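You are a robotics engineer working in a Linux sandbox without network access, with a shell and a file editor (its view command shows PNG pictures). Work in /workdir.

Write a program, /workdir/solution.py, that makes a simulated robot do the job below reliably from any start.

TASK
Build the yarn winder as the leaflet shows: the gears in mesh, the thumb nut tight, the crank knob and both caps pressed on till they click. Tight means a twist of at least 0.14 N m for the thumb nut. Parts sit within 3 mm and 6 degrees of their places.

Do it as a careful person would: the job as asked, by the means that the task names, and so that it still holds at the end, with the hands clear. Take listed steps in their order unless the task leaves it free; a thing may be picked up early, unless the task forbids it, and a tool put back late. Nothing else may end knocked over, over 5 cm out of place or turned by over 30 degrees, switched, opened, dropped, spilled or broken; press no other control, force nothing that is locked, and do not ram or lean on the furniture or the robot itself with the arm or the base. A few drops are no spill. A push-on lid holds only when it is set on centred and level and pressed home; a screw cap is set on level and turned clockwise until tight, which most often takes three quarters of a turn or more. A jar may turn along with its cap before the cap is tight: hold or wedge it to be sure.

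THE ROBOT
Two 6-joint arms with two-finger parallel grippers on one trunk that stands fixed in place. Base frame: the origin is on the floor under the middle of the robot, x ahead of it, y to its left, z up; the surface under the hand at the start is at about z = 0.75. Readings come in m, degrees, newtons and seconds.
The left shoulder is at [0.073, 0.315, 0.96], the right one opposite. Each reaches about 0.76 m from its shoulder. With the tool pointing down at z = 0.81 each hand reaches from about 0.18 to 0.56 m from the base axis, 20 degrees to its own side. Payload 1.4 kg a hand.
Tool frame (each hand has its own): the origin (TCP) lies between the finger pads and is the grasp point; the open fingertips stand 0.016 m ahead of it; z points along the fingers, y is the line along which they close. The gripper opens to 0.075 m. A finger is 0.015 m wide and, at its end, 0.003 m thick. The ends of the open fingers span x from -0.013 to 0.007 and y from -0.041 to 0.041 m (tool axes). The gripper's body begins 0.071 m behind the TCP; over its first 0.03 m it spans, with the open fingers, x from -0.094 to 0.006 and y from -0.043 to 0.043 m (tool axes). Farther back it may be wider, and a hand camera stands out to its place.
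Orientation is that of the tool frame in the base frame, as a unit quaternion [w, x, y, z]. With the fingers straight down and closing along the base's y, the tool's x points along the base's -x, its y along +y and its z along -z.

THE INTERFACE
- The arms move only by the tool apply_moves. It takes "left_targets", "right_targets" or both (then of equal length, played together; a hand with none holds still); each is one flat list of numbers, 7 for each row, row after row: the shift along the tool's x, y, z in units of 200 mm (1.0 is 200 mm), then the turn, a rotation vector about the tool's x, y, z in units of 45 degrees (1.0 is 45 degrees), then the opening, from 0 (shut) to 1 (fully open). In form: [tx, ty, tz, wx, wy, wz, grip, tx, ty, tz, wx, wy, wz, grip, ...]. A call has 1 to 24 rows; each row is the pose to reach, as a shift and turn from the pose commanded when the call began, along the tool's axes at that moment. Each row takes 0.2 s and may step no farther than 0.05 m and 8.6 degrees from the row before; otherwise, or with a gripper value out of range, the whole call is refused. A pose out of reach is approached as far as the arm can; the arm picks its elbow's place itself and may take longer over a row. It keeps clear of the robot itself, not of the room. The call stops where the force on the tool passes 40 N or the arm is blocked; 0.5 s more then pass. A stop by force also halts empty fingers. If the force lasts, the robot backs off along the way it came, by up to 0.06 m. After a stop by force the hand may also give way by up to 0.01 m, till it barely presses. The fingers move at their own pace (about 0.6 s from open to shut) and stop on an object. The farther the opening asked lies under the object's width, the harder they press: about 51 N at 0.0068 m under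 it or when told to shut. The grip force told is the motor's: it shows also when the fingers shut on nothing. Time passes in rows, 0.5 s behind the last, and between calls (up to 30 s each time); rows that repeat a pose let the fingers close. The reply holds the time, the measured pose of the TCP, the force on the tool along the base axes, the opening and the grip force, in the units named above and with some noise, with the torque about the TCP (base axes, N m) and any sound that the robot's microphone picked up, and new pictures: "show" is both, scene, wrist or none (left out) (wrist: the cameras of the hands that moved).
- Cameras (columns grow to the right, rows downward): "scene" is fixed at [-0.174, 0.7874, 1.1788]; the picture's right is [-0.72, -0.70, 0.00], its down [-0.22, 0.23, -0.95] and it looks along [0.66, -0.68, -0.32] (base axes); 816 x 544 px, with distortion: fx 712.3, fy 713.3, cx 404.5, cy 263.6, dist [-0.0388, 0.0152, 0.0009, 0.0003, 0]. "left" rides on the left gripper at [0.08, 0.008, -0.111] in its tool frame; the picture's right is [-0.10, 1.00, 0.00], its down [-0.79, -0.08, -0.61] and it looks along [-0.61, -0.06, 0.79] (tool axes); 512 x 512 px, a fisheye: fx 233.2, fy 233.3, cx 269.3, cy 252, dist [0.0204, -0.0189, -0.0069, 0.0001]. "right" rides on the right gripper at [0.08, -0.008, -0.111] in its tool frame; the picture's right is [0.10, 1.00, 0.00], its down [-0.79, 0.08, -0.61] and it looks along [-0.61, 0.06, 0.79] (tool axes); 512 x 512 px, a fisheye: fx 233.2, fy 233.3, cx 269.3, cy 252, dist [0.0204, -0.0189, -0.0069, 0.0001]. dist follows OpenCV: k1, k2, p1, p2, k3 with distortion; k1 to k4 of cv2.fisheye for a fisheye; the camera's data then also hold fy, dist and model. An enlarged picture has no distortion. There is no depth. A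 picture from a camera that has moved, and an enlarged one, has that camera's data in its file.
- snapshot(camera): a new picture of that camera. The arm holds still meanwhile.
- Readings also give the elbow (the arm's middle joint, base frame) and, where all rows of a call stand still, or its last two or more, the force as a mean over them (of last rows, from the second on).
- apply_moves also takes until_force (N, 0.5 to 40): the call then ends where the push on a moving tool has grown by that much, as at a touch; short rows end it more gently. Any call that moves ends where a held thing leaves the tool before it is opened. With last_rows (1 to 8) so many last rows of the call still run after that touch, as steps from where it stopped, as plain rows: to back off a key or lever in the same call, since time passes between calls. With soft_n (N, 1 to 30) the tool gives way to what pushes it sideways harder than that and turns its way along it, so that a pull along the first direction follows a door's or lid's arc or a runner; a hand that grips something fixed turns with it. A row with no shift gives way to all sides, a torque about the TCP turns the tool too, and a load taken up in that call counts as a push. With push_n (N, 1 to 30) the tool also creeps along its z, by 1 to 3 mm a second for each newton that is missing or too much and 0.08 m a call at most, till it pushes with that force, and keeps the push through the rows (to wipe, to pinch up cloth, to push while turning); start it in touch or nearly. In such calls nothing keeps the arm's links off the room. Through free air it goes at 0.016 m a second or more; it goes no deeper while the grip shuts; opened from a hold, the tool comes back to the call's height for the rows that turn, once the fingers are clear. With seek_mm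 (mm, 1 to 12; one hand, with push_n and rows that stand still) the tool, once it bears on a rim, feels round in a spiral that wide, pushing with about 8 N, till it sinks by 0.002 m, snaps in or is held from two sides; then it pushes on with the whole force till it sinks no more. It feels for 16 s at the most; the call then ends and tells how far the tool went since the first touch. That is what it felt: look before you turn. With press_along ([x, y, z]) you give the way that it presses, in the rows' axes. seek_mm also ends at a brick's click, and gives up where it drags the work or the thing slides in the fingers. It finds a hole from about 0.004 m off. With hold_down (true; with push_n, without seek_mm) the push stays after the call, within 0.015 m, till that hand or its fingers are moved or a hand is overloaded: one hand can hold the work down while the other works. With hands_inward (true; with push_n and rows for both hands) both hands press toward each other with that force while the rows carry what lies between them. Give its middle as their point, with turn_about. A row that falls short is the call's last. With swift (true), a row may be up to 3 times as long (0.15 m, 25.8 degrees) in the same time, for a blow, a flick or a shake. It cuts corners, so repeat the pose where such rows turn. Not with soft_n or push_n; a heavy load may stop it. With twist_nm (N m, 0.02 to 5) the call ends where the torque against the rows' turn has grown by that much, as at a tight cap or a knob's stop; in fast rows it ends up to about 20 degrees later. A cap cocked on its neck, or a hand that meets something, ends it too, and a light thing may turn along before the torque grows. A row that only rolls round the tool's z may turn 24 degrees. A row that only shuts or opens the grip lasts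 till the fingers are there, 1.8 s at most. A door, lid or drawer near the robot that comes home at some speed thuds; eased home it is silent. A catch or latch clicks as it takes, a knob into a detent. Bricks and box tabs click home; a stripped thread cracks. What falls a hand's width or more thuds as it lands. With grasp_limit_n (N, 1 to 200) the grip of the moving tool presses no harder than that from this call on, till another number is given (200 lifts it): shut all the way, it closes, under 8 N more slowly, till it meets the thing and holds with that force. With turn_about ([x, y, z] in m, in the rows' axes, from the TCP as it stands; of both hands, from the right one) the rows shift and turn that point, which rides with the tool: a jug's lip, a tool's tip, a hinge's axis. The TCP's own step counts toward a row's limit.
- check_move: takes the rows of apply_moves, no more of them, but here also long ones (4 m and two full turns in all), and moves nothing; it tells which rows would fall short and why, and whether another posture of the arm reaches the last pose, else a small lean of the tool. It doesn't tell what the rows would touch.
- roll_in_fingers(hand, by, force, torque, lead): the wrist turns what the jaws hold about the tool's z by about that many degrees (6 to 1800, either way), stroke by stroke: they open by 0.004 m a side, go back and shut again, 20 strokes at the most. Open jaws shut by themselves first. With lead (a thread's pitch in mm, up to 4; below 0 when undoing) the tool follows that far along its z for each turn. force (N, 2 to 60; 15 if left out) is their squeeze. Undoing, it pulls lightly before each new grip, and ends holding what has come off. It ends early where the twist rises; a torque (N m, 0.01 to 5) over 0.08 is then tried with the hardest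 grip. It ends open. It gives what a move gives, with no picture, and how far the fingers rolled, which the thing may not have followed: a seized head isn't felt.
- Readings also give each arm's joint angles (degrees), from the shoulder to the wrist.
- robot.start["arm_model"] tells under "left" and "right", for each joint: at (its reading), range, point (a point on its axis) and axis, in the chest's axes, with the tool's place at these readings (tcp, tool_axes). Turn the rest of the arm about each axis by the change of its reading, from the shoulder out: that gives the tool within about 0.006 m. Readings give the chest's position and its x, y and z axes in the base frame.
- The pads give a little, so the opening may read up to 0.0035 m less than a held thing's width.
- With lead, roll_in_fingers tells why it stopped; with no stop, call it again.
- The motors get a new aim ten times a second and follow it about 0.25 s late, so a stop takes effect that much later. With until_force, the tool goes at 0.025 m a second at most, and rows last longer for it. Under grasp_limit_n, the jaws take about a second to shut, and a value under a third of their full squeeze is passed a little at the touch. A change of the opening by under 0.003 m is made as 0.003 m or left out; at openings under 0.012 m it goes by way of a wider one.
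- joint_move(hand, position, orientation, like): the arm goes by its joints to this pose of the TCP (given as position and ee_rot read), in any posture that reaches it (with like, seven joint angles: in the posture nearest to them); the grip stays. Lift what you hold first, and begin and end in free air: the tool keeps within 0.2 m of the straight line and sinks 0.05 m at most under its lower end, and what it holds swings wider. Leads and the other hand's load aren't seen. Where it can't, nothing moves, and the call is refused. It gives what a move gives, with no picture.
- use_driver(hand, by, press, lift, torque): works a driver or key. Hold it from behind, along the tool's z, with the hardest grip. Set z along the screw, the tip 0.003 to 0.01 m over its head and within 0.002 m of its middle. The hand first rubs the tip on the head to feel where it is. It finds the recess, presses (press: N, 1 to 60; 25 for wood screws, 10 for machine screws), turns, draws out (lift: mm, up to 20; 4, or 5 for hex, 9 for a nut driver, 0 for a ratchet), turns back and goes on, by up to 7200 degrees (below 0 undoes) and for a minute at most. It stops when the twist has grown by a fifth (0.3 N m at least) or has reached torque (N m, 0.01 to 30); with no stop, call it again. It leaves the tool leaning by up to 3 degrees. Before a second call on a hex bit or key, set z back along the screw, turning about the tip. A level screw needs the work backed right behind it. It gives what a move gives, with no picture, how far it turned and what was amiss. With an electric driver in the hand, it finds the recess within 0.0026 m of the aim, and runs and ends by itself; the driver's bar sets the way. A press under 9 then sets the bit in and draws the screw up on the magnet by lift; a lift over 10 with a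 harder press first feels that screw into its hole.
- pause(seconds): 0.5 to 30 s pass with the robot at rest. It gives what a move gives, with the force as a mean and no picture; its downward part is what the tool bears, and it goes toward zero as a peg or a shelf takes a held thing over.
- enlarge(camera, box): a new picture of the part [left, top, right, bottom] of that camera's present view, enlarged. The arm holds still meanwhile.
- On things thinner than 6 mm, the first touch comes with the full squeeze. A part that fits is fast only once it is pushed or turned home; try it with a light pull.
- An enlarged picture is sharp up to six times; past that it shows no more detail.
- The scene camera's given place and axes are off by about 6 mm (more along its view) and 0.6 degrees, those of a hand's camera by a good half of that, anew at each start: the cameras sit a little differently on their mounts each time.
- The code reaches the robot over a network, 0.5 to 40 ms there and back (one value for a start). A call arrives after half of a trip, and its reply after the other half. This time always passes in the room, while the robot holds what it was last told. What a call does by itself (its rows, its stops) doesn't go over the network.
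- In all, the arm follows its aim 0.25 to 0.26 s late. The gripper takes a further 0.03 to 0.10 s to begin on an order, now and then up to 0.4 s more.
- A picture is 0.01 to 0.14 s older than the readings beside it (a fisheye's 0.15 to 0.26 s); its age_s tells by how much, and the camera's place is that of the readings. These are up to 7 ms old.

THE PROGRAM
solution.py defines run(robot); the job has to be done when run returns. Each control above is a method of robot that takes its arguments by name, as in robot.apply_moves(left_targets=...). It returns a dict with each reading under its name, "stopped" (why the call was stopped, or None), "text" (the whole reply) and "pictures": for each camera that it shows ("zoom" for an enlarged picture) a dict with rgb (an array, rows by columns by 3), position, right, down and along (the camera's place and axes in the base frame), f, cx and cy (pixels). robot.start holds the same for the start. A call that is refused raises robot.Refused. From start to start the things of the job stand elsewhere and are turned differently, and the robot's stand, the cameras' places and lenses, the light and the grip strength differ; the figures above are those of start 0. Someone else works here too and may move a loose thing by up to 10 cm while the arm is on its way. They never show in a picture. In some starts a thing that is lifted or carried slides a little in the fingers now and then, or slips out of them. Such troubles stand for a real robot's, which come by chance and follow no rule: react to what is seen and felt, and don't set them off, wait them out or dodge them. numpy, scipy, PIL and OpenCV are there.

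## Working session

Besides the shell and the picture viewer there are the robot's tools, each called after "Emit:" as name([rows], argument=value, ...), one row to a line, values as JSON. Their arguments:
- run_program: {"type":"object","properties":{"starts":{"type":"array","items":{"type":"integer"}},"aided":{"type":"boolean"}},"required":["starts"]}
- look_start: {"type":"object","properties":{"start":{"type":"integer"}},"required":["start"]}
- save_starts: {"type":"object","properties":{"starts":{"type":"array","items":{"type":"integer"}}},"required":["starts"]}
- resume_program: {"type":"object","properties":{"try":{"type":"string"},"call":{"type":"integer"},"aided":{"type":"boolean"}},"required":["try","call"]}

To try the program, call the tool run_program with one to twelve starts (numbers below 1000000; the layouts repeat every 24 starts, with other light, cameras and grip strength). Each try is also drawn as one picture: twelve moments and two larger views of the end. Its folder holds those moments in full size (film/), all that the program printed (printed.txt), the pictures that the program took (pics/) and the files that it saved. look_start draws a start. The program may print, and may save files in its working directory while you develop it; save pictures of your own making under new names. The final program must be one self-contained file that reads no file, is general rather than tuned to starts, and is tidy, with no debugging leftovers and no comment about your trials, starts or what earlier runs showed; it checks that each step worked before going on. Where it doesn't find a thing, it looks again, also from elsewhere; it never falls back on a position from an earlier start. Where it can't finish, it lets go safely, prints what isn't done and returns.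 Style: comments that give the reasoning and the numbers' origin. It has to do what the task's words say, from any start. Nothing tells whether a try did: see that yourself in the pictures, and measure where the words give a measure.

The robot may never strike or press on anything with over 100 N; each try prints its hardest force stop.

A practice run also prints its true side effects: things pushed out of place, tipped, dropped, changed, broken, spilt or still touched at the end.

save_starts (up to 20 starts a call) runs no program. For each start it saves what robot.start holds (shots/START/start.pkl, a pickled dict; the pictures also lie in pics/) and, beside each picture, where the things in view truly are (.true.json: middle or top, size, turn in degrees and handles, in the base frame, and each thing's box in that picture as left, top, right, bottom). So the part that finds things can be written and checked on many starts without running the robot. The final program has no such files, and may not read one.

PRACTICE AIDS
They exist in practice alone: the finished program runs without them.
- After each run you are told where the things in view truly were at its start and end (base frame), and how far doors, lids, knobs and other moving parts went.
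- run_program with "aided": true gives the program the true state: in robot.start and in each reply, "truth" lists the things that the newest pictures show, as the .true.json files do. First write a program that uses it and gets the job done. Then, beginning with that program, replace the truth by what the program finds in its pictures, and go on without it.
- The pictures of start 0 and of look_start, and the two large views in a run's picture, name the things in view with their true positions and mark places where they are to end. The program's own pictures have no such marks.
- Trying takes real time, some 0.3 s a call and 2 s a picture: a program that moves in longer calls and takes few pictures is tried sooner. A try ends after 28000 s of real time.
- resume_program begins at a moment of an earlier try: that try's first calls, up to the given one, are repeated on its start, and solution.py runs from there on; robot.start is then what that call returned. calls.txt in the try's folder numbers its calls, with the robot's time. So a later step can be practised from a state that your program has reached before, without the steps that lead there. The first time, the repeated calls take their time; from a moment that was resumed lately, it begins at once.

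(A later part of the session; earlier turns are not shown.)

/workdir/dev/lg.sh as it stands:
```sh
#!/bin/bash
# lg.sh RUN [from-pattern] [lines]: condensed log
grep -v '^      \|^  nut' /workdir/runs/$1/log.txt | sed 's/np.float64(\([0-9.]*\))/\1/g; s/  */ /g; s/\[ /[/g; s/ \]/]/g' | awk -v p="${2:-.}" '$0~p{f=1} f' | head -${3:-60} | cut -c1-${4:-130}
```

Emit:
run_program(starts=[76,70,49,54,55,56,57,60,65,71])

```text
start 76: the program ran to its end; ended at 1896 s after 952 calls; force stops 0; side effects: none; picture: runs/046_start76/film.png
truly, at the start (base frame, m): yarn winder base middle [0.481, -0.157, 0.827], turned 20.0 degrees; large gear middle [0.571, 0.183, 0.77], turned 173.0 degrees; medium gear middle [0.534, 0.088, 0.767], turned -89.0 degrees; small gear middle [0.578, 0.018, 0.771], turned -158.0 degrees; yarn plate middle [0.415, -0.516, 0.766], turned -48.0 degrees; winding cone middle [0.647, -0.389, 0.768], turned 60.0 degrees; tall yarn guide middle [0.571, -0.433, 0.814], turned -94.0 degrees; short yarn guide middle [0.567, -0.493, 0.794], turned -94.0 degrees; thumb nut middle [0.486, 0.2, 0.765], turned 91.0 degrees; axle cap middle [0.465, 0.255, 0.76], turned -70.0 degrees; crank knob middle [0.464, 0.034, 0.763], turned -136.0 degrees; cone cap middle [0.454, -0.321, 0.764], turned -81.0 degrees; cone board middle [0.476, -0.417, 0.762], turned -94.0 degrees; gear board middle [0.538, 0.148, 0.754], turned -89.0 degrees
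truly, at the end (base frame, m): yarn winder base middle [0.477, -0.155, 0.827], turned 22.0 degrees; large gear middle [0.396, -0.188, 0.787], turned 167.0 degrees; medium gear middle [0.461, -0.161, 0.784], turned -63.0 degrees; small gear middle [0.498, -0.146, 0.796], turned 146.0 degrees; yarn plate middle [0.498, -0.146, 0.815], turned 26.0 degrees; winding cone middle [0.498, -0.146, 0.853], turned -166.0 degrees; tall yarn guide middle [0.562, -0.12, 0.81], turned -158.0 degrees; short yarn guide middle [0.585, -0.084, 0.79], turned -158.0 degrees; thumb nut middle [0.395, -0.188, 0.805], turned 52.0 degrees; axle cap middle [0.461, -0.161, 0.8], turned -170.0 degrees; crank knob middle [0.364, -0.18, 0.807], turned 177.0 degrees; cone cap middle [0.498, -0.146, 0.903], turned -83.0 degrees; cone board middle [0.474, -0.416, 0.762], turned -94.0 degrees
END 11 952 1896 2195 157 403

start 70: the program ran to its end; ended at 1844 s after 893 calls; force stops 0; side effects: none; picture: runs/046_start70/film.png
truly, at the start (base frame, m): yarn winder base middle [0.554, -0.005, 0.827], turned -93.0 degrees; large gear middle [0.528, 0.329, 0.77], turned -168.0 degrees; medium gear middle [0.39, 0.243, 0.767], turned -82.0 degrees; small gear middle [0.503, 0.212, 0.779], turned 33.0 degrees; yarn plate middle [0.541, -0.248, 0.766], turned 165.0 degrees; winding cone middle [0.677, -0.259, 0.768], turned 79.0 degrees; tall yarn guide middle [0.579, -0.324, 0.814], turned -100.0 degrees; short yarn guide middle [0.568, -0.383, 0.794], turned -100.0 degrees; thumb nut middle [0.58, 0.422, 0.757], turned 161.0 degrees; axle cap middle [0.409, 0.403, 0.76], turned 58.0 degrees; crank knob middle [0.555, 0.161, 0.76], turned 35.0 degrees; cone cap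 middle [0.388, -0.181, 0.764], turned -126.0 degrees; gear board middle [0.505, 0.295, 0.754], turned -90.0 degrees; cone board middle [0.487, -0.297, 0.762], turned -100.0 degrees
truly, at the end (base frame, m): yarn winder base middle [0.552, -0.004, 0.827], turned -93.0 degrees; large gear middle [0.556, 0.084, 0.787], turned 138.0 degrees; medium gear middle [0.553, 0.014, 0.784], turned -155.0 degrees; small gear middle [0.551, -0.027, 0.796], turned 22.0 degrees; yarn plate middle [0.55, -0.027, 0.815], turned 142.0 degrees; winding cone middle [0.55, -0.027, 0.853], turned 99.0 degrees; tall yarn guide middle [0.547, -0.096, 0.81], turned -92.0 degrees; short yarn guide middle [0.571, -0.132, 0.79], turned -93.0 degrees; thumb nut middle [0.556, 0.084, 0.805], turned 92.0 degrees; axle cap middle [0.553, 0.014, 0.8], turned -109.0 degrees; crank knob middle [0.532, 0.106, 0.807], turned 9.0 degrees; cone cap middle [0.551, -0.027, 0.903], turned -86.0 degrees; cone board middle [0.485, -0.297, 0.762], turned -100.0 degrees; gear board middle [0.505, 0.295, 0.754], turned -90.0 degrees
fitting the winding cone: the winding cone sticks on its way down.
END 11 893 1844 2160 169 525

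start 49: the program ran to its end; ended at 1711 s after 882 calls; force stops 0; side effects: none; picture: runs/046_start49/film.png
truly, at the start (base frame, m): yarn winder base middle [0.471, 0.003, 0.827], turned -98.0 degrees; large gear middle [0.548, 0.327, 0.77], turned -38.0 degrees; medium gear middle [0.347, 0.173, 0.763], turned -112.0 degrees; small gear middle [0.522, 0.209, 0.779], turned -90.0 degrees; yarn plate middle [0.473, -0.356, 0.766], turned -20.0 degrees; winding cone middle [0.565, -0.236, 0.8], turned -58.0 degrees; tall yarn guide middle [0.567, -0.323, 0.814], turned -98.0 degrees; short yarn guide middle [0.559, -0.382, 0.794], turned -98.0 degrees; thumb nut middle [0.442, 0.256, 0.765], turned 14.0 degrees; axle cap middle [0.357, 0.335, 0.764], turned 44.0 degrees; crank knob middle [0.356, 0.242, 0.768], turned 8.0 degrees; cone cap middle [0.385, -0.237, 0.764], turned -103.0 degrees; cone board middle [0.475, -0.3, 0.762], turned -98.0 degrees; gear board middle [0.455, 0.295, 0.754], turned -90.0 degrees
truly, at the end (base frame, m): yarn winder base middle [0.47, 0.005, 0.827], turned -98.0 degrees; large gear middle [0.481, 0.092, 0.787], turned 59.0 degrees; medium gear middle [0.472, 0.022, 0.784], turned 11.0 degrees; small gear middle [0.467, -0.018, 0.796], turned 32.0 degrees; yarn plate middle [0.466, -0.018, 0.815], turned 32.0 degrees; winding cone middle [0.467, -0.018, 0.853], turned -25.0 degrees; tall yarn guide middle [0.458, -0.086, 0.81], turned -97.0 degrees; short yarn guide middle [0.478, -0.124, 0.79], turned -97.0 degrees; thumb nut middle [0.481, 0.092, 0.805], turned -38.0 degrees; axle cap middle [0.472, 0.022, 0.8], turned 71.0 degrees; crank knob middle [0.498, 0.12, 0.807], turned 2.0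 degrees; cone cap middle [0.467, -0.018, 0.903], turned -87.0 degrees; gear board middle [0.455, 0.295, 0.754], turned -90.0 degrees; cone board middle [0.474, -0.3, 0.762], turned -98.0 degrees
fitting the crank knob: the crank knob is not where it was.
END 11 882 1711 2001 146 514

start 54: the program ran to its end; ended at 2043 s after 997 calls; force stops 0; side effects: none; picture: runs/046_start54/film.png
truly, at the start (base frame, m): yarn winder base middle [0.516, 0.136, 0.827], turned 91.0 degrees; large gear middle [0.426, 0.453, 0.77], turned 169.0 degrees; medium gear middle [0.374, 0.307, 0.767], turned 136.0 degrees; small gear middle [0.49, 0.33, 0.779], turned -90.0 degrees; yarn plate middle [0.36, -0.209, 0.766], turned 157.0 degrees; winding cone middle [0.493, -0.103, 0.8], turned 90.0 degrees; tall yarn guide middle [0.488, -0.202, 0.814], turned -104.0 degrees; short yarn guide middle [0.473, -0.26, 0.794], turned -104.0 degrees; thumb nut middle [0.325, 0.46, 0.765], turned 90.0 degrees; axle cap middle [0.307, 0.409, 0.764], turned 154.0 degrees; crank knob middle [0.327, 0.239, 0.76], turned 12.0 degrees; cone cap middle [0.293, -0.104, 0.764], turned 103.0 degrees; gear board middle [0.405, 0.395, 0.754], turned -90.0 degrees; cone board middle [0.398, -0.169, 0.762], turned -104.0 degrees
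truly, at the end (base frame, m): yarn winder base middle [0.506, 0.137, 0.827], turned 89.0 degrees; large gear middle [0.504, 0.05, 0.787], turned 179.0 degrees; medium gear middle [0.506, 0.12, 0.784], turned 8.0 degrees; small gear middle [0.506, 0.161, 0.796], turned 60.0 degrees; yarn plate middle [0.506, 0.161, 0.815], turned -120.0 degrees; winding cone middle [0.507, 0.161, 0.853], turned 115.0 degrees; tall yarn guide middle [0.508, 0.23, 0.81], turned -91.0 degrees; short yarn guide middle [0.484, 0.265, 0.79], turned -91.0 degrees; thumb nut middle [0.505, 0.049, 0.805], turned 119.0 degrees; axle cap middle [0.506, 0.12, 0.8], turned 47.0 degrees; crank knob middle [0.471, 0.05, 0.807], turned -149.0 degrees; cone cap middle [0.507, 0.161, 0.903], turned 145.0 degrees; gear board middle [0.405, 0.395, 0.754], turned -90.0 degrees; cone board middle [0.395, -0.168, 0.762], turned -104.0 degrees
END 11 997 2043 2558 149 404

start 55: the program ran to its end; ended at 1708 s after 852 calls; force stops 0; side effects: none; picture: runs/046_start55/film.png
truly, at the start (base frame, m): yarn winder base middle [0.466, 0.078, 0.827], turned 130.0 degrees; large gear middle [0.554, 0.434, 0.77], turned -24.0 degrees; medium gear middle [0.562, 0.301, 0.767], turned -96.0 degrees; small gear middle [0.441, 0.277, 0.779], turned 75.0 degrees; yarn plate middle [0.392, -0.308, 0.766], turned 4.0 degrees; winding cone middle [0.639, -0.083, 0.768], turned 136.0 degrees; tall yarn guide middle [0.595, -0.206, 0.814], turned -74.0 degrees; short yarn guide middle [0.612, -0.263, 0.794], turned -74.0 degrees; thumb nut middle [0.416, 0.439, 0.765], turned -154.0 degrees; axle cap middle [0.472, 0.343, 0.764], turned -122.0 degrees; crank knob middle [0.393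, 0.263, 0.768], turned 4.0 degrees; cone cap middle [0.56, -0.251, 0.764], turned -90.0 degrees; gear board middle [0.509, 0.346, 0.754], turned -92.0 degrees; cone board middle [0.501, -0.222, 0.762], turned -74.0 degrees
truly, at the end (base frame, m): yarn winder base middle [0.455, 0.073, 0.827], turned 130.0 degrees; large gear middle [0.512, 0.005, 0.787], turned -115.0 degrees; medium gear middle [0.467, 0.059, 0.784], turned -107.0 degrees; small gear middle [0.44, 0.09, 0.796], turned -146.0 degrees; yarn plate middle [0.44, 0.09, 0.815], turned 34.0 degrees; winding cone middle [0.441, 0.09, 0.853], turned 154.0 degrees; tall yarn guide middle [0.396, 0.143, 0.81], turned -50.0 degrees; short yarn guide middle [0.355, 0.154, 0.79], turned -50.0 degrees; thumb nut middle [0.512, 0.005, 0.805], turned 160.0 degrees; axle cap middle [0.466, 0.059, 0.8], turned 150.0 degrees; crank knob middle [0.497, -0.025, 0.807], turned -132.0 degrees; cone cap middle [0.44, 0.09, 0.903], turned -96.0 degrees; gear board middle [0.509, 0.346, 0.754], turned -92.0 degrees; cone board middle [0.499, -0.222, 0.762], turned -74.0 degrees
END 11 852 1708 2093 131 404

start 56: the program ran to its end; ended at 1694 s after 883 calls; force stops 0; side effects: none; picture: runs/046_start56/film.png
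truly, at the start (base frame, m): yarn winder base middle [0.452, 0.113, 0.827], turned 174.0 degrees; large gear middle [0.511, 0.45, 0.77], turned -90.0 degrees; medium gear middle [0.443, 0.35, 0.767], turned -90.0 degrees; small gear middle [0.358, 0.258, 0.771], turned 156.0 degrees; yarn plate middle [0.351, -0.212, 0.766], turned -31.0 degrees; winding cone middle [0.511, -0.12, 0.8], turned 45.0 degrees; tall yarn guide middle [0.558, -0.207, 0.814], turned -84.0 degrees; short yarn guide middle [0.564, -0.266, 0.794], turned -84.0 degrees; thumb nut middle [0.433, 0.463, 0.765], turned -118.0 degrees; axle cap middle [0.357, 0.462, 0.764], turned 132.0 degrees; crank knob middle [0.368, 0.331, 0.768], turned 158.0 degrees; cone cap middle [0.503, -0.227, 0.764], turned -47.0 degrees; gear board middle [0.448, 0.41, 0.754], turned -90.0 degrees; cone board middle [0.463, -0.206, 0.762], turned -84.0 degrees
truly, at the end (base frame, m): yarn winder base middle [0.451, 0.111, 0.827], turned 174.0 degrees; large gear middle [0.539, 0.101, 0.787], turned 154.0 degrees; medium gear middle [0.468, 0.11, 0.784], turned -74.0 degrees; small gear middle [0.428, 0.114, 0.796], turned 35.0 degrees; yarn plate middle [0.428, 0.114, 0.815], turned -25.0 degrees; winding cone middle [0.428, 0.114, 0.853], turned 82.0 degrees; tall yarn guide middle [0.36, 0.121, 0.81], turned -6.0 degrees; short yarn guide middle [0.322, 0.1, 0.79], turned -6.0 degrees; thumb nut middle [0.539, 0.102, 0.805], turned 173.0 degrees; axle cap middle [0.469, 0.109, 0.8], turned 121.0 degrees; crank knob middle [0.509, 0.116, 0.807], turned 120.0 degrees; cone cap middle [0.428, 0.114, 0.903], turned 6.0 degrees; gear board middle [0.448, 0.41, 0.754], turned -90.0 degrees; cone board middle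 [0.461, -0.206, 0.762], turned -84.0 degrees
END 11 883 1694 1993 99 406

start 57: the program ran to its end; ended at 1770 s after 901 calls; force stops 0; side effects: none; picture: runs/046_start57/film.png
truly, at the start (base frame, m): yarn winder base middle [0.452, 0.089, 0.827], turned -22.0 degrees; large gear middle [0.535, 0.483, 0.77], turned 139.0 degrees; medium gear middle [0.379, 0.25, 0.759], turned 89.0 degrees; small gear middle [0.442, 0.328, 0.779], turned -180.0 degrees; yarn plate middle [0.342, -0.24, 0.766], turned -153.0 degrees; winding cone middle [0.511, -0.335, 0.768], turned 4.0 degrees; tall yarn guide middle [0.542, -0.186, 0.814], turned -91.0 degrees; short yarn guide middle [0.541, -0.246, 0.794], turned -91.0 degrees; thumb nut middle [0.387, 0.505, 0.76], turned 123.0 degrees; axle cap middle [0.435, 0.442, 0.764], turned -60.0 degrees; crank knob middle [0.515, 0.279, 0.76], turned -135.0 degrees; cone cap middle [0.335, -0.093, 0.764], turned -92.0 degrees; gear board middle [0.455, 0.395, 0.754], turned -90.0 degrees; cone board middle [0.447, -0.175, 0.762], turned -91.0 degrees
truly, at the end (base frame, m): yarn winder base middle [0.45, 0.09, 0.827], turned -23.0 degrees; large gear middle [0.369, 0.123, 0.787], turned 140.0 degrees; medium gear middle [0.434, 0.096, 0.784], turned -36.0 degrees; small gear middle [0.472, 0.08, 0.796], turned -41.0 degrees; yarn plate middle [0.472, 0.08, 0.815], turned -161.0 degrees; winding cone middle [0.472, 0.081, 0.853], turned 51.0 degrees; tall yarn guide middle [0.535, 0.054, 0.81], turned -23.0 degrees; short yarn guide middle [0.577, 0.064, 0.79], turned -23.0 degrees; thumb nut middle [0.369, 0.124, 0.805], turned 8.0 degrees; axle cap middle [0.434, 0.096, 0.8], turned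 142.0 degrees; crank knob middle [0.344, 0.145, 0.807], turned 114.0 degrees; cone cap middle [0.472, 0.081, 0.903], turned -33.0 degrees; gear board middle [0.455, 0.395, 0.754], turned -90.0 degrees; cone board middle [0.445, -0.175, 0.762], turned -91.0 degrees
fitting the cone cap: the cone cap is not where it was.
END 11 901 1770 2072 150 537

start 60: the program ran to its end; ended at 1526 s after 801 calls; force stops 0; side effects: none; picture: runs/046_start60/film.png
truly, at the start (base frame, m): yarn winder base middle [0.453, 0.115, 0.827], turned -89.0 degrees; large gear middle [0.464, 0.491, 0.77], turned 1.0 degrees; medium gear middle [0.3, 0.274, 0.763], turned -178.0 degrees; small gear middle [0.467, 0.302, 0.779], turned -145.0 degrees; yarn plate middle [0.401, -0.212, 0.766], turned -6.0 degrees; winding cone middle [0.504, -0.096, 0.8], turned 118.0 degrees; tall yarn guide middle [0.518, -0.206, 0.814], turned -104.0 degrees; short yarn guide middle [0.504, -0.264, 0.794], turned -104.0 degrees; thumb nut middle [0.453, 0.382, 0.765], turned 102.0 degrees; axle cap middle [0.392, 0.448, 0.764], turned 5.0 degrees; crank knob middle [0.405, 0.341, 0.768], turned -177.0 degrees; cone cap middle [0.268, -0.197, 0.756], turned 89.0 degrees; gear board middle [0.405, 0.395, 0.754], turned -90.0 degrees; cone board middle [0.429, -0.173, 0.762], turned -104.0 degrees; yarn winder leaflet middle [0.661, 0.209, 0.883], turned -90.0 degrees
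truly, at the end (base frame, m): yarn winder base middle [0.452, 0.116, 0.827], turned -89.0 degrees; large gear middle [0.449, 0.204, 0.787], turned 75.0 degrees; medium gear middle [0.451, 0.134, 0.784], turned -64.0 degrees; small gear middle [0.452, 0.093, 0.796], turned -89.0 degrees; yarn plate middle [0.452, 0.093, 0.815], turned 31.0 degrees; winding cone middle [0.452, 0.093, 0.853], turned 137.0 degrees; tall yarn guide middle [0.454, 0.022, 0.81], turned -89.0 degrees; short yarn guide middle [0.48, -0.01, 0.79], turned -89.0 degrees; thumb nut middle [0.449, 0.204, 0.805], turned 92.0 degrees; axle cap middle [0.451, 0.134, 0.8], turned 9.0 degrees; crank knob middle [0.458, 0.236, 0.807], turned 115.0 degrees; cone cap middle [0.452, 0.093, 0.903], turned 116.0 degrees; gear board middle [0.405, 0.395, 0.754], turned -90.0 degrees; cone board middle [0.428, -0.173, 0.762], turned -104.0 degrees
END 11 801 1526 1887 125 404

start 65: the program ran to its end; ended at 1670 s after 814 calls; force stops 0; side effects: none; picture: runs/046_start65/film.png
truly, at the start (base frame, m): yarn winder base middle [0.485, -0.049, 0.827], turned -87.0 degrees; large gear middle [0.512, 0.358, 0.768], turned 147.0 degrees; medium gear middle [0.479, 0.165, 0.767], turned 7.0 degrees; small gear middle [0.54, 0.18, 0.779], turned -90.0 degrees; yarn plate middle [0.407, -0.329, 0.766], turned 99.0 degrees; winding cone middle [0.629, -0.261, 0.768], turned -88.0 degrees; tall yarn guide middle [0.548, -0.333, 0.814], turned -86.0 degrees; short yarn guide middle [0.552, -0.393, 0.794], turned -86.0 degrees; thumb nut middle [0.355, 0.282, 0.765], turned 163.0 degrees; axle cap middle [0.362, 0.361, 0.759], turned 3.0 degrees; crank knob middle [0.373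, 0.114, 0.76], turned 167.0 degrees; cone cap middle [0.317, -0.33, 0.761], turned -79.0 degrees; gear board middle [0.455, 0.245, 0.754], turned -90.0 degrees; cone board middle [0.453, -0.329, 0.762], turned -86.0 degrees; yarn winder leaflet middle [0.708, 0.036, 0.883], turned -89.0 degrees
truly, at the end (base frame, m): yarn winder base middle [0.483, -0.048, 0.827], turned -87.0 degrees; large gear middle [0.479, 0.04, 0.787], turned 97.0 degrees; medium gear middle [0.482, -0.031, 0.784], turned -71.0 degrees; small gear middle [0.484, -0.071, 0.796], turned -95.0 degrees; yarn plate middle [0.484, -0.071, 0.815], turned 145.0 degrees; winding cone middle [0.484, -0.071, 0.853], turned -48.0 degrees; tall yarn guide middle [0.488, -0.14, 0.81], turned -87.0 degrees; short yarn guide middle [0.515, -0.174, 0.79], turned -87.0 degrees; thumb nut middle [0.479, 0.04, 0.805], turned 34.0 degrees; axle cap middle [0.483, -0.03, 0.8], turned -144.0 degrees; crank knob middle [0.475, 0.073, 0.807], turned 129.0 degrees; cone cap middle [0.485, -0.071, 0.903], turned 60.0 degrees; cone board middle [0.451, -0.329, 0.762], turned -87.0 degrees; gear board middle [0.455, 0.245, 0.754], turned -90.0 degrees
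END 11 814 1670 1968 154 403

start 71: the program ran to its end; ended at 1938 s after 988 calls; force stops 0; side effects: none; picture: runs/046_start71/film.png
truly, at the start (base frame, m): yarn winder base middle [0.492, -0.109, 0.827], turned -176.0 degrees; large gear middle [0.555, 0.328, 0.77], turned -148.0 degrees; medium gear middle [0.485, 0.173, 0.767], turned -131.0 degrees; small gear middle [0.568, 0.193, 0.779], turned 72.0 degrees; yarn plate middle [0.468, -0.426, 0.766], turned 13.0 degrees; winding cone middle [0.639, -0.268, 0.8], turned -72.0 degrees; tall yarn guide middle [0.639, -0.346, 0.814], turned -93.0 degrees; short yarn guide middle [0.636, -0.406, 0.794], turned -93.0 degrees; thumb nut middle [0.423, 0.253, 0.765], turned -44.0 degrees; axle cap middle [0.451, 0.383, 0.756], turned -171.0 degrees; crank knob middle [0.387, 0.201, 0.767], turned 173.0 degrees; cone cap middle [0.443, -0.3, 0.764], turned -170.0 degrees; cone board middle [0.545, -0.331, 0.762], turned -93.0 degrees; gear board middle [0.496, 0.248, 0.754], turned -86.0 degrees
truly, at the end (base frame, m): yarn winder base middle [0.49, -0.106, 0.827], turned -176.0 degrees; large gear middle [0.578, -0.1, 0.787], turned -175.0 degrees; medium gear middle [0.507, -0.105, 0.784], turned 171.0 degrees; small gear middle [0.467, -0.108, 0.796], turned -45.0 degrees; yarn plate middle [0.466, -0.108, 0.815], turned 75.0 degrees; winding cone middle [0.466, -0.108, 0.853], turned -49.0 degrees; tall yarn guide middle [0.398, -0.113, 0.81], turned 4.0 degrees; short yarn guide middle [0.365, -0.14, 0.79], turned 4.0 degrees; thumb nut middle [0.578, -0.1, 0.805], turned -88.0 degrees; axle cap middle [0.507, -0.105, 0.8], turned -63.0 degrees; crank knob middle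 [0.545, -0.103, 0.807], turned 115.0 degrees; cone cap middle [0.467, -0.108, 0.903], turned -135.0 degrees; cone board middle [0.543, -0.33, 0.762], turned -93.0 degrees; gear board middle [0.496, 0.248, 0.754], turned -86.0 degrees
END 11 988 1938 2346 124 404
```

```bash
cd /workdir && cp -r src bak/src_c11a; dev/lg.sh 046_start70 'grasp winding cone' 60; ls runs/046_start70/film; for r in runs/046_start*; do echo $r $(grep -c snap $r/log.txt) $(grep -c -i 'thud\|crack' $r/log.txt $r/calls.log); done
```

```text
grasp winding cone right 0 130.0 5.61
 lies [1.9 -0.2 -0.98 -0.2 0.31 -0.03] 0.95
 gripped [-0.16 0.37 0.58] 36.9 37.5
 held [-0.29 -0.03 0.19 0.28 -0.02 0.34] 0.95
 via [0.34 0.08 0.77] [0.86 0.5 -0.07] 1.1
 set down [-0.27 0.83 0.42 0.15 -0.01 -0.04]
found winding cone 0.74 
grasp winding cone left 2 70.0 1.75
 lies [-1.17 0.46 -1.11 -0.07 0.2 0.03] 0.92
 gripped [-0.46 0.84 0.16] 31.7 33.0
 held [0.02 0.01 0.5 0.4 0.04 -1.12] 0.92
 held [-0.01 -0.18 0.27 0.07 -0.05 -0.2] 0.57
 base [1.39 0.67 0.42] [-0.04 0. 0.47] 0.79
 slid? 0.54 0.45
 held [-0.04 -0.04 0.05 -0.01 0.12 0.03] 0.54
 base [-0.14 0.11 0.51] [-0.05 0. 0.21] 0.8
 slid? 0.52 0.48
 held [0.02 -0.04 -0.08 -0.03 -0.46 0.07] 0.52
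 base [0.71 -0.5 0.1] [-0.02 -0.02 -0.3] 0.72
 peck along/side/z [0.01 2.62 -2.22] [0. 3.] 2.5 
 peck along/side/z [3.95 -1.01 -15.21] [-0.9 0.04] 2.5 
 lower 40.79 3.5 [2.71 -2.31 47.85 -0.24 -1.03 -0.54] 
While fitting the winding cone: the winding cone sticks on its way down.
 fixture [(array([1.35, 0.74, -0.13]), 0.71), (array([1.35, 0.7 , -0.15]), 0.71)]
 fixture [(array([0.3 , -0.35, -0.]), 0.78), (array([0.25, -0.33, 0.06]), 0.78)]
 fixture [(array([0.28, -0.2 , 0.03]), 0.7), (array([0.24, -0.07, -0.01]), 0.7)]
 gear large gear [-0.03 0.03 0.07 0.03 -0.03 -0.13] 0.83
 gear medium gear [-0.26 0.23 0.21 0.01 0.01 1.09] 0.82
 gear small gear [0. 0. -0. 0. 0. -10.] 0.0
 base [-1.74 -0.79 0.65] [-0.02 -0.05 0.01] 0.65
 gear large gear [-0.01 -0. 0.14 -0.02 -0.01 0.17] 0.83
 gear medium gear [-0.22 0.3 0.08 -0.01 0. 0.32] 0.76
 gear small gear [-0. 0. -0. 0. 0. -10.] 0.0
 base [-0.79 1.37 -0.29] [0.09 -0.02 -0.33] 0.62
 inspected winding cone [-0.2 -0.13 0.69 0.25 0.28 -0.] [0.49, 0.76, 0.22]
found tall yarn guide 0.85 
found short yarn guide 0.82 
found cone cap 0.8 
 base [1.91 -2.5 1.13] [-0.01 -0.05 0.15] 0.73
 base [-1.6 2.54 -0.83] [0.01 -0.07 0.1] 0.72
 inspected winding cone [-0.02 0. -0.29 0.03 0.02 -0.] [0.46, 0.39, 0.28]
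[checkpoint 797 winding cone 1646 s]
grasp cone cap left 1 40.0 2.19
 lies [-1.18 0.92 0.74 -0.2 0.18 -0.04] 0.94
 gripped [0.31 -1.54 0.11] 26.6 28.0
 flipped? 0.86 0.77
 held [-0.23 -0.04 -0.58 0.09 -0.72 -0.1] 0.86
 flipped? 0.83 0.75
 held [0.38 0.12 -0.62 0.1 -0. -0.07] 0.83
 base [1.86 0.44 -1.04] [0. -0.12 0.11] 0.74
 peck along/side/z [1.18 3.23 1.09] [0. 3.] 2.5 
 peck along/side/z [0.65 -1.11 1.14] [0.55 -0.08] 2.5 
 peck along/side/z [2.64 0.55 -4.73] [0.7 0.12] 2.5 
 lower 0.0 3.5 [-1.33 0.25 1.5 -0.18 0.2 -0.08] 
 pulse 8 [-1.56 -0.49 0.81 -0.3 0.13 -0.1] 
 pulse 12 [-1.27 -0.36 0.84 -0.39 0.07 -0.09] 
 pulse 16 [-0.93 -0.38 1.01 -0.27 0.15 -0.07] 
 pulse 20 [-2. -0.32 0.03 -0.05 0.21 0.06] heard: snap
 lower 0.03 0 [-1.72 -0.76 0.87 -0.2 0.33 0.26] 
 base [0.06 0.09 1.24] [0. -0.05 0.07] 0.71
00_0s.png
01_54s.png
02_104s.png
03_177s.png
04_289s.png
05_453s.png
06_625s.png
07_813s.png
08_1004s.png
09_1243s.png
10_1534s.png
11_1844s.png
runs/046_start49 3 runs/046_start49/log.txt:0 runs/046_start49/calls.log:0
runs/046_start54 3 runs/046_start54/log.txt:0 runs/046_start54/calls.log:0
runs/046_start55 3 runs/046_start55/log.txt:0 runs/046_start55/calls.log:0
runs/046_start56 3 runs/046_start56/log.txt:0 runs/046_start56/calls.log:0
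runs/046_start57 3 runs/046_start57/log.txt:0 runs/046_start57/calls.log:0
runs/046_start60 3 runs/046_start60/log.txt:0 runs/046_start60/calls.log:0
runs/046_start65 3 runs/046_start65/log.txt:0 runs/046_start65/calls.log:0
runs/046_start70 3 runs/046_start70/log.txt:0 runs/046_start70/calls.log:0
runs/046_start71 3 runs/046_start71/log.txt:0 runs/046_start71/calls.log:0
runs/046_start76 3 runs/046_start76/log.txt:0 runs/046_start76/calls.log:0
```

View /workdir/runs/046_start70/film.png

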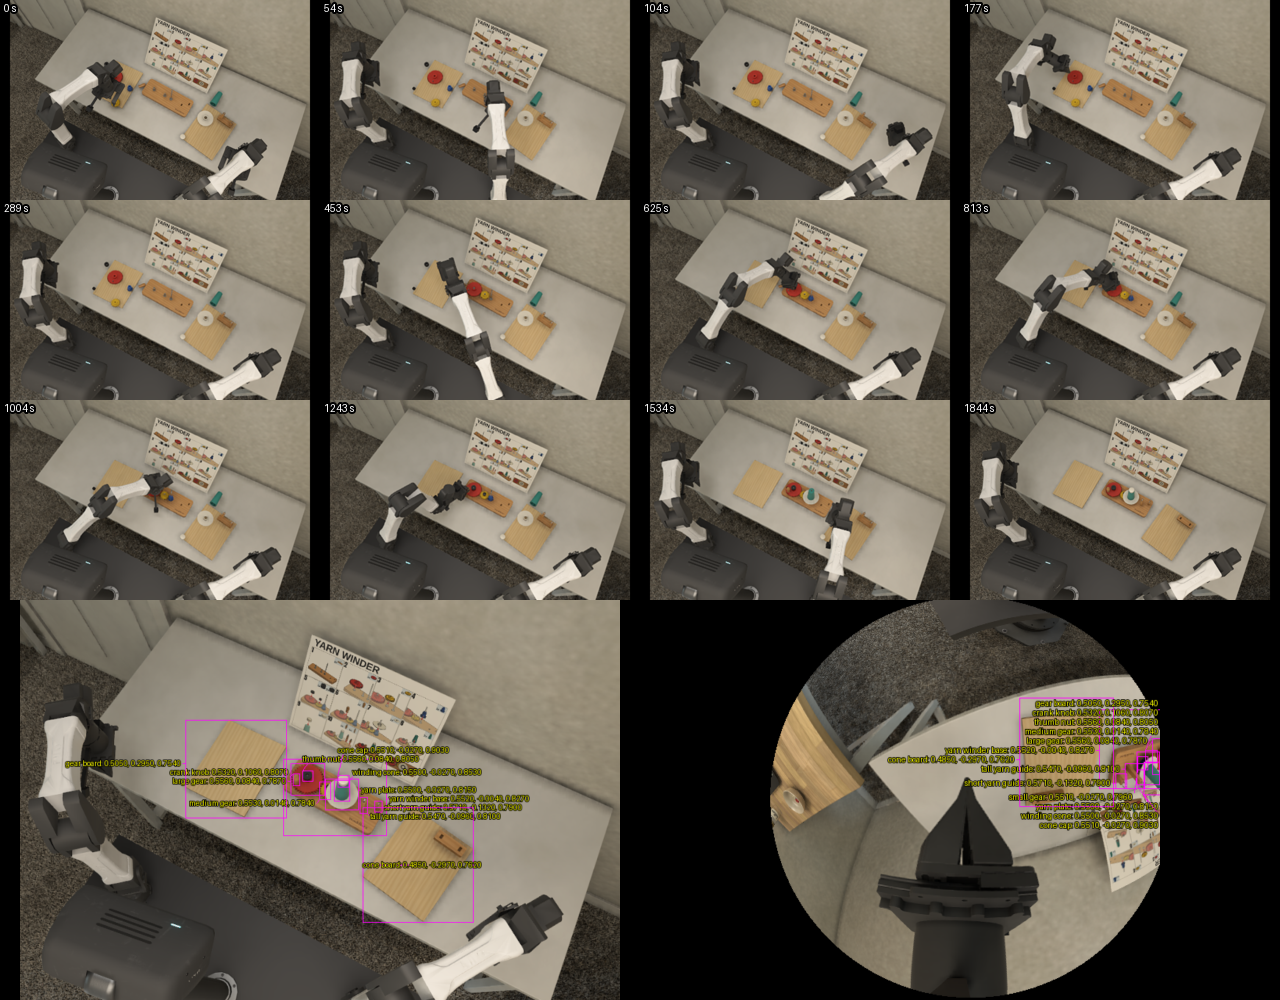

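```bash
cd /workdir && cat src/a_head.py src/d_models.py; ls pics start0/pics | head -30
```

```text
import itertools

import cv2
import numpy as np
from scipy.spatial.transform import Rotation

MM = 1e-3
DEG = np.pi / 180
EX, EY, EZ = np.eye(3)
FLAT = np.array([1, 1, 0])
TABLE = 0.75


class Trouble(Exception):
    """A step did not work out; the caller may try it again."""


# ---------------------------------------------------------------- geometry
# Poses are 4 x 4 matrices. Most helpers also take stacks of them.

def norm(v):
    return np.linalg.norm(v, axis=-1)


def unit(v):
    v = np.asarray(v, float)
    return v / (norm(v)[..., None] + 1e-12)


def rot(v):
    v = np.asarray(v, float)
    return Rotation.from_rotvec(v.reshape(-1, 3)).as_matrix().reshape(v.shape + (3,))


def about(axis, angle):
    return rot(np.multiply.outer(angle, axis))


def rotvec(R):
    return Rotation.from_matrix(R.reshape(-1, 3, 3)).as_rotvec().reshape(R.shape[:-1])


def pose(R=np.eye(3), p=(0, 0, 0)):
    p = np.asarray(p, float)
    T = np.zeros(np.broadcast_shapes(R.shape[:-2], p.shape[:-1]) + (4, 4))
    T[..., :3, :3], T[..., :3, 3], T[..., 3, 3] = R, p, 1
    return T


def turned_by(R, v):
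    return np.einsum('...ij,...j->...i', R, v)


def inv(T):
    R = np.swapaxes(T[..., :3, :3], -1, -2)
    return pose(R, -turned_by(R, T[..., :3, 3]))


def apply(T, X):
    """Points X as T places them; a stack of poses gives a stack of point sets."""
    X = np.asarray(X, float)
    shift = T[..., None, :3, 3] if T.ndim > 2 and X.ndim > 1 else T[..., :3, 3]
    return X @ np.swapaxes(T[..., :3, :3], -1, -2) + shift


def twist(d):
    """Pose from a shift (first three numbers) and a rotation vector."""
    d = np.asarray(d, float)
    return pose(rot(d[..., 3:]), d[..., :3])


def untwist(T):
    return np.concatenate([T[..., :3, 3], rotvec(T[..., :3, :3])], -1)


def adjoint(T):
    """Turns a small twist in the frame T into the same twist in the frame that T is given in."""
    R = T[:3, :3]
    return np.block([[R, np.cross(T[:3, 3], R.T).T], [np.zeros((3, 3)), R]])


def shifted(T, d):
    return pose(T[..., :3, :3], T[..., :3, 3] + d)


def spin(angle, p=(0, 0, 0)):
    return pose(about(EZ, angle), p)


def yaw_of(T):
    return np.arctan2(T[1, 0], T[0, 0])


def angle_between(a, b):
    return np.arctan2(norm(np.cross(a, b)), np.sum(np.multiply(a, b), -1))


def turn_onto(a, b):
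    """The smallest rotation that takes direction a to direction b."""
    axis = np.cross(a, b)
    if norm(axis) < 1e-6:
        axis = np.cross(a, EX if abs(a[0]) < .9 else EY)
    return rot(unit(axis) * angle_between(a, b))


def wrap(a, period=2 * np.pi):
    return (a + period / 2) % period - period / 2


def rigid(T):
    """The pose cleaned of rounding errors, which grow quickly when poses are chained."""
    u, _, vt = np.linalg.svd(T[:3, :3])
    return pose(u @ vt, T[:3, 3])


def tool_axes(heading, lean, side=0.0):
    """Fingers down, then leaning forward by lean; the camera trails behind the heading."""
    return about(EZ, heading) @ about(EX, side) @ about(-EY, lean) @ np.diag([-1., 1, -1])


def blend(A, B, s):
    """Poses on the straight way from A to B."""
    R = A[:3, :3] @ about(rotvec(A[:3, :3].T @ B[:3, :3]), s)
    return pose(R, A[:3, 3] + np.multiply.outer(s, B[:3, 3] - A[:3, 3]))
# ---------------------------------------------------------------- the hand, the base and the parts
# Sizes were measured by fitting these models to enlarged pictures from several sides.

GRIP_MAX = 75 * MM
FINGER = np.array([  # sections in the tool's frame: z, front x, back x, inner y, outer y
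    (-58, -95, 7.5, 3, 25), (-48, -94.6, 7.5, 3, 23.3), (-42, -63.9, 7.5, 2.6, 20.1),
    (-30, -45.6, 7.5, 2.2, 15), (-15, -30.2, 7.6, 1, 8.5), (-4, -19.9, 7.4, .2, 6.2),
    (6, -11.4, 7.5, 0, 4.45), (15, -3.9, 7.4, .15, 2.85), (16.1, -3.4, 4.9, .65, 2.6)])
PALM = Shape().box(104, 100, -83, -57, (-43, 0)).lathe([(30, -200), (30, -83)], 16, (-40, 0)).done()
PAD = np.array([1.5, 0, 11]) * MM  # the middle of a fingertip's pad


def fingers(opening, step=None):
    shape = Shape(step)
    for side in (1, -1):
        shape.loft([rectangle(back - front, outer - inner, z, ((back + front) / 2, side * (outer + inner + opening / MM) / 2))
                    for z, front, back, inner, outer in FINGER], creases=False)
    return shape.done()


def beads(a, b, r):
    """A row of balls (x, y, z, radius) from a to b."""
    count = int(norm(np.subtract(b, a)) / max(4, r)) + 2
    return np.c_[np.linspace(a, b, count), np.full(count, r)] * MM


def finger_balls():
    rows = []
    for z in (14.8, 11, 7, 3, -2, -8, -15, -23, -32, -42, -50):
        front, back, inner, outer = (np.interp(z, FINGER[:, 0], column) for column in FINGER.T[1:])
        r = (outer - inner) / 2
        rows.append(beads((front + r - 1, inner + r, z), (back - r, inner + r, z), r))
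    return np.vstack(rows)


FINGER_BALLS = finger_balls()
BODY_BALLS = np.vstack(  # rails, motor, camera stalk and camera, each with 3 mm to spare
    [beads((x, -41, z), (x, 41, z), 12) for x in (-86, -65, -43, -21, 0) for z in (-66, -76)]
    + [beads((-42, 0, -100), (-42, 0, -170), 34), beads((0, 0, -112), (65, 0, -112), 10),
       beads((78, -8, -111), (78, 8, -111), 21)])


def hand_balls(opening):
    return np.vstack([FINGER_BALLS * [1, side, 1, 1] + [0, side * opening / 2, 0, 0] for side in (1, -1)] + [BODY_BALLS])


FLOOR = TABLE - 1 * MM  # the wood's rounded edges make the models stand this much too high
DECK = 20                                                   # top of the base over the table
THREADED, SHORT, SPINDLE = (-88.1, 0), (-17.3, 0), (23.3, 0)  # the axles, from the base's middle
INNER_SLOT, CORNER_SLOT = (92.3, 0), (127.3, 25.1)
WASHER = DECK + 3.5                                         # the gears run on washers


def base_shape(fine):
    # The wood's edges are rounded, which makes the outline look a little thinner than the board.
    shape = Shape(3.1 if fine else None).box(290, 109.7, .9, DECK - .9, corner=16 * fine, creases=False)
    for at, steps in ((THREADED, [(5, 26), (4, 36.3)]), (SHORT, [(4, 30.1)]), (SPINDLE, [(3, 133.4)])):
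        low = DECK
        for r, top in [(9, 3.5)] + steps:
            shape.lathe([(r, low), (r, DECK + top)], 24 if fine else 8, at, tag=1)
            low = DECK + top
    if fine:
        shape.step = 1.5
        for at in (INNER_SLOT, CORNER_SLOT):
            shape.hole(rectangle(7, 12.5, DECK, at), tag=1)
    return shape.done()


BASE, BASE_BULK = base_shape(True), base_shape(False)
BOARD = Shape(6).box(199.6, 249.4, 1.5, 6.5, creases=False).done()
BOARD_BULK = Shape().box(200, 250, 0, 7).done()


def gear(count, root, step):
    """A toothed disc. The teeth's ends are roof-shaped, so that they slide past one another."""
    shape = Shape(step).lathe([(root, 0), (root, 10)], 2 * count, creases=count > 12)
    tooth = np.array([(-.3, -1.85), (2.2, -1.85), (5.1, -.6), (5.1, .6), (2.2, 1.85), (-.3, 1.85)])
    for turn in about(EZ, np.arange(count) * 2 * np.pi / count):
        shape.loft([np.c_[tooth * [1, width] + [root, 0], [z] * 6] @ turn.T
                    for z, width in ((0, .4), (1.5, 1), (8.5, 1), (10, .4))], creases=False)
    return shape


def bored(shape, r, *ends, n=24):
    for z in ends:
        shape.hole(circle(r, z, n), EZ if z else -EZ)
    return shape


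def stack(*steps):
    """A coarse model from (radius, top) of cylinders that stand on one another."""
    shape, low = Shape(), 0
    for r, top in steps:
        shape.lathe([(r, low), (r, top)], 16)
        low = top
    return shape


def guide(top, step=None):
    """A post on a tenon, with a wire ring on top."""
    shape = Shape(step).box(6, 12, 0, 14.6, tag=2).box(11.8, 15.9, 14.6, top, corner=1.2 if step else 0, creases=False)
    if not step:
        return shape.box(3, 19, top, top + 19)
    wire = [(circle(1.5, 0, 8) + [0, 8.1, 0]) @ about(EX, a).T + [0, 0, top + 8.8] for a in np.linspace(-60, 240, 11) * DEG]
    for pair in zip(wire, wire[1:]):
        shape.loft(pair, tag=1, creases=False)
    return shape


LEANS = np.arange(-140, 141, 10) * DEG


class Part:
    """A loose part. Its frame stands at the middle of its foot, z up as in the finished winder.

    shape is the fine model for the pictures, bulk the coarse one for keeping clear. grips lists
    (height, width, first heading) where the fingers may take it; the other headings follow in steps
    of step. It looks the same after a turn by period (0 if round), and its teeth or flats follow
    one another by pitch. lying is the tilt of its axis when it lies on its side."""

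    def __init__(self, name, colour, shape, bulk, grips, step=15, period=0, pitch=0, lying=None):
        self.name, self.colour, self.shape, self.bulk = name, colour, shape.done(), bulk.done()
        self.model, self.height = Model(self.shape, colour), self.shape.high[2]
        self.period, self.pitch = period * DEG, pitch * DEG
        self.spins = np.arange(0, 360, step) * DEG
        # What lies flat on the table may only leave room for the very tips of the fingers.
        grips = np.array([(*grip, shy) for shy in ((0, 2.5) if lying else (0,)) for grip in grips])
        self.widths, self.shy = grips[:, 1] * MM, grips[:, 3] * MM
        # Poses of the tool in the part's frame, by grip, lean and heading.
        self.holds = np.array([pose(tool_axes(first * DEG + self.spins, LEANS[:, None]), height * MM * EZ)
                               @ pose(p=-PAD - shy * MM * EZ) for height, _, first, shy in grips])
        sides = [about(EZ, heading * DEG) @ about(EY, lying * DEG) @ about(EZ, roll * DEG)
                 for heading in (range(0, 360, 30) if lying else ()) for roll in ((0, 90) if period == 180 else (pitch / 2,))]
        # The ways it may be found, each with a handicap for being unusual, and the ways to set it down.
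        self.attitudes = [(np.eye(3), 0)] + [(about(EY, np.pi), .06)] * bool(lying) + [(turn, .03) for turn in sides]
        self.rests = [np.eye(3)] * (period != 180) + sides
        # A squat part rights itself when it is let go a few steps of lean off.
        self.slants = np.array([0, 1, -1, 2, -2] if lying and self.height < 15 * MM else [0])
        self.flip = pose(about(EY, np.pi), self.height * EZ) if len(self.slants) > 1 else None  # it looks much the same so
        points = self.shape.points[::len(self.shape.points) // 150]
        self.balls = np.c_[points, np.full(len(points), 2 * MM)]


PIN = (33, 0)
PIN_SHAPE = Shape(1).lathe([(3, 10), (3, 23), (2.2, 24)], 16, PIN, tag=1).done()
HUB = stack((13, 22)).done()
LARGE = Part('large gear', 'red',
             bored(gear(36, 42, 2.5).lathe([(13, 10), (13, 22)], 32), 5.2, 0, 22).lathe([(3, 10), (3, 23), (2.2, 24)], 16, PIN, tag=1),
             stack((47.5, 10), (13, 22)).lathe([(3, 10), (3, 24)], 8, PIN), [(17.5, 26, 0), (19.5, 26, 0)], 15, 360, 10)
MEDIUM = Part('medium gear', 'yellow', bored(gear(20, 22, 2.5).lathe([(11, 10), (11, 18)], 32), 4.2, 0, 18),
              stack((27.5, 10), (11, 18)), [(16.7, 22, 0), (18.5, 22, 0)], 18, 18, 18)
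SMALL = Part('small gear', 'blue',
             bored(gear(12, 12, 1.5).lathe([(11.5, 10), (11.5, 32)], 32).lathe([(9.25, 32), (9.25, 40.4), (7.9, 42)], 6), 3.7, 42, n=6),
             stack((17.3, 10), (11.5, 32), (9.3, 42)), [(22, 23, 0), (28, 23, 0)], 15, 60, 30, 98)
NUT = Part('thumb nut', 'black', bored(Shape(1.5).lathe([(9, 0), (9, 3)], 32).lathe([(14, 3), (14, 14)], 12), 4.3, 0, 14),
           stack((9, 3), (14, 14)), [(8.5, 27, 15), (10.5, 27, 15)], 30, 30, 30, 90)
AXLE_CAP = Part('axle cap', 'black', bored(Shape(1).lathe([(9.05, 0), (9.05, 11.5), (5.6, 13)], 48), 4.3, 0),
                stack((9, 13)), [(4.5, 18, 0), (8, 18, 0)], lying=90)
KNOB = Part('crank knob', 'beech', bored(Shape(1).lathe([(8, 0), (8, 14), (9.3, 22), (10.05, 29), (9.95, 37), (6, 43)], 48), 3.3, 0),
            stack((8, 14), (10, 43)), [(32, 20, 0), (22, 18.8, 0), (9, 16, 0)], lying=86)
PLATE = Part('yarn plate', 'white', bored(Shape(2).lathe([(43, 0), (45.05, 2), (45.05, 4)], 96).lathe([(13.9, 4), (13.9, 16)], 6), 9.6, 0, 16, n=6),
             stack((45, 4), (13.9, 16)), [(11.5, 24, 0), (13.5, 24, 0)], 60, 60, 30)
CONE = Part('winding cone', 'teal', bored(bored(Shape(2).lathe([(21, 0), (15, 85)], 64), 3.3, 85), 15.5, 0, n=48),
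            Shape().lathe([(21, 0), (15, 85)], 16), [(35, 37.5, 0), (55, 35, 0), (70, 33, 0)], lying=94)
CONE_CAP = Part('cone cap', 'white', bored(Shape(1).lathe([(14.05, 0), (14.05, 11.3), (9.3, 13)], 48), 3.3, 0),
                stack((14, 13)), [(4.5, 28, 0), (8, 28, 0)], lying=90)
TALL, LOW = (Part(name, 'beech', guide(top, 1.5), guide(top),
                  [(z, width, heading) for z in heights for width, heading in ((16, 0), (12, 90))], 180, 180, lying=90)
             for name, top, heights in (('tall yarn guide', 85.2, (55, 77)), ('short yarn guide', 45.2, (28, 38))))
# In the leaflet's order. Its last step takes both guides; the short one goes first, while there is room.
PARTS = [LARGE, MEDIUM, SMALL, NUT, AXLE_CAP, KNOB, PLATE, CONE, CONE_CAP, LOW, TALL]

# Each part's peg, the height of its seat over the table, and how far above its seat it passes over
# the peg's tip and begins to fit closely (mm). The knob's are counted in the large gear's frame.
SEATS = {LARGE: (THREADED, WASHER, 32.8, 32.8), MEDIUM: (SHORT, WASHER, 26.6, 26.6), SMALL: (SPINDLE, WASHER, 130, 130),
         NUT: (THREADED, 46, 10.3, 10.3), AXLE_CAP: (SHORT, 42, 8.1, 8.1), KNOB: (PIN, 10, 14, 14),
         PLATE: (SPINDLE, 55.5, 98, 10), CONE: (SPINDLE, 59.5, 94, 77), CONE_CAP: (SPINDLE, 145, 8.5, 8.5),
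         TALL: (INNER_SLOT, 5.2, 14.6, 14.6), LOW: (CORNER_SLOT, 5.2, 14.6, 14.6)}
MATES = {MEDIUM: LARGE, SMALL: MEDIUM, KNOB: LARGE, PLATE: SMALL}  # whose turn a part has to suit
CLICKING = AXLE_CAP, KNOB, CONE_CAP

HOLDER = Shape(2).box(89.6, 29.4, 7, 23.3, corner=2, creases=False).done()
HOLDER_BULK = Shape().box(90, 30, 0, 24).done()
HOLDER_AT = pose(p=(.04, .095, 0))  # in the cone board's frame
HOLDER_SLOTS = {TALL: pose(p=(-.03, 0, .0105)), LOW: pose(p=(.03, 0, .0105))}
PLATFORM = Shape().box(400, 900, 0, 858, (-35, 0)).done()  # the robot's own, from the floor

# The leaflet is an A3 sheet that faces the robot and leans back; its frame lies under the sheet's middle.
SHEET_AT = pose(about(EY, 27 * DEG), (0, 0, .132))
SHEET = Shape(8).box(2, 420, -148.5, 148.5, creases=False).done()
LEAFLET = Shape().loft([rectangle(190, 426, -2, (25, 0)), rectangle(52, 426, 270, (94, 0))]).done()
pics:

start0/pics:
000_left.json
000_left.png
000_right.json
000_right.png
000_scene.json
000_scene.png
```

```bash
cd /workdir && ls runs/003_start4 runs/003_start4/pics runs/004_start3/pics | head -70; ls runs | head -5; find . -iname '*leaf*' | head
```

```text
runs/003_start4:
calls.txt
film
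film.png
pics
printed.txt
solution.py

runs/003_start4/pics:
000_left.json
000_left.png
000_right.json
000_right.png
000_scene.json
000_scene.png
001_zoom.json
001_zoom.png
002_zoom.json
002_zoom.png
003_zoom.json
003_zoom.png
004_zoom.json
004_zoom.png
005_zoom.json
005_zoom.png
006_zoom.json
006_zoom.png
007_zoom.json
007_zoom.png
008_zoom.json
008_zoom.png
009_zoom.json
009_zoom.png
010_zoom.json
010_zoom.png
011_zoom.json
011_zoom.png
012_zoom.json
012_zoom.png
013_zoom.json
013_zoom.png

runs/004_start3/pics:
000_left.json
000_left.png
000_right.json
000_right.png
000_scene.json
000_scene.png
066_left.json
066_left.png
066_scene.json
066_scene.png
067_zoom.json
067_zoom.png
068_left.json
068_left.png
003_start4
004_start3
005_start3
006_start0
006_start1
```

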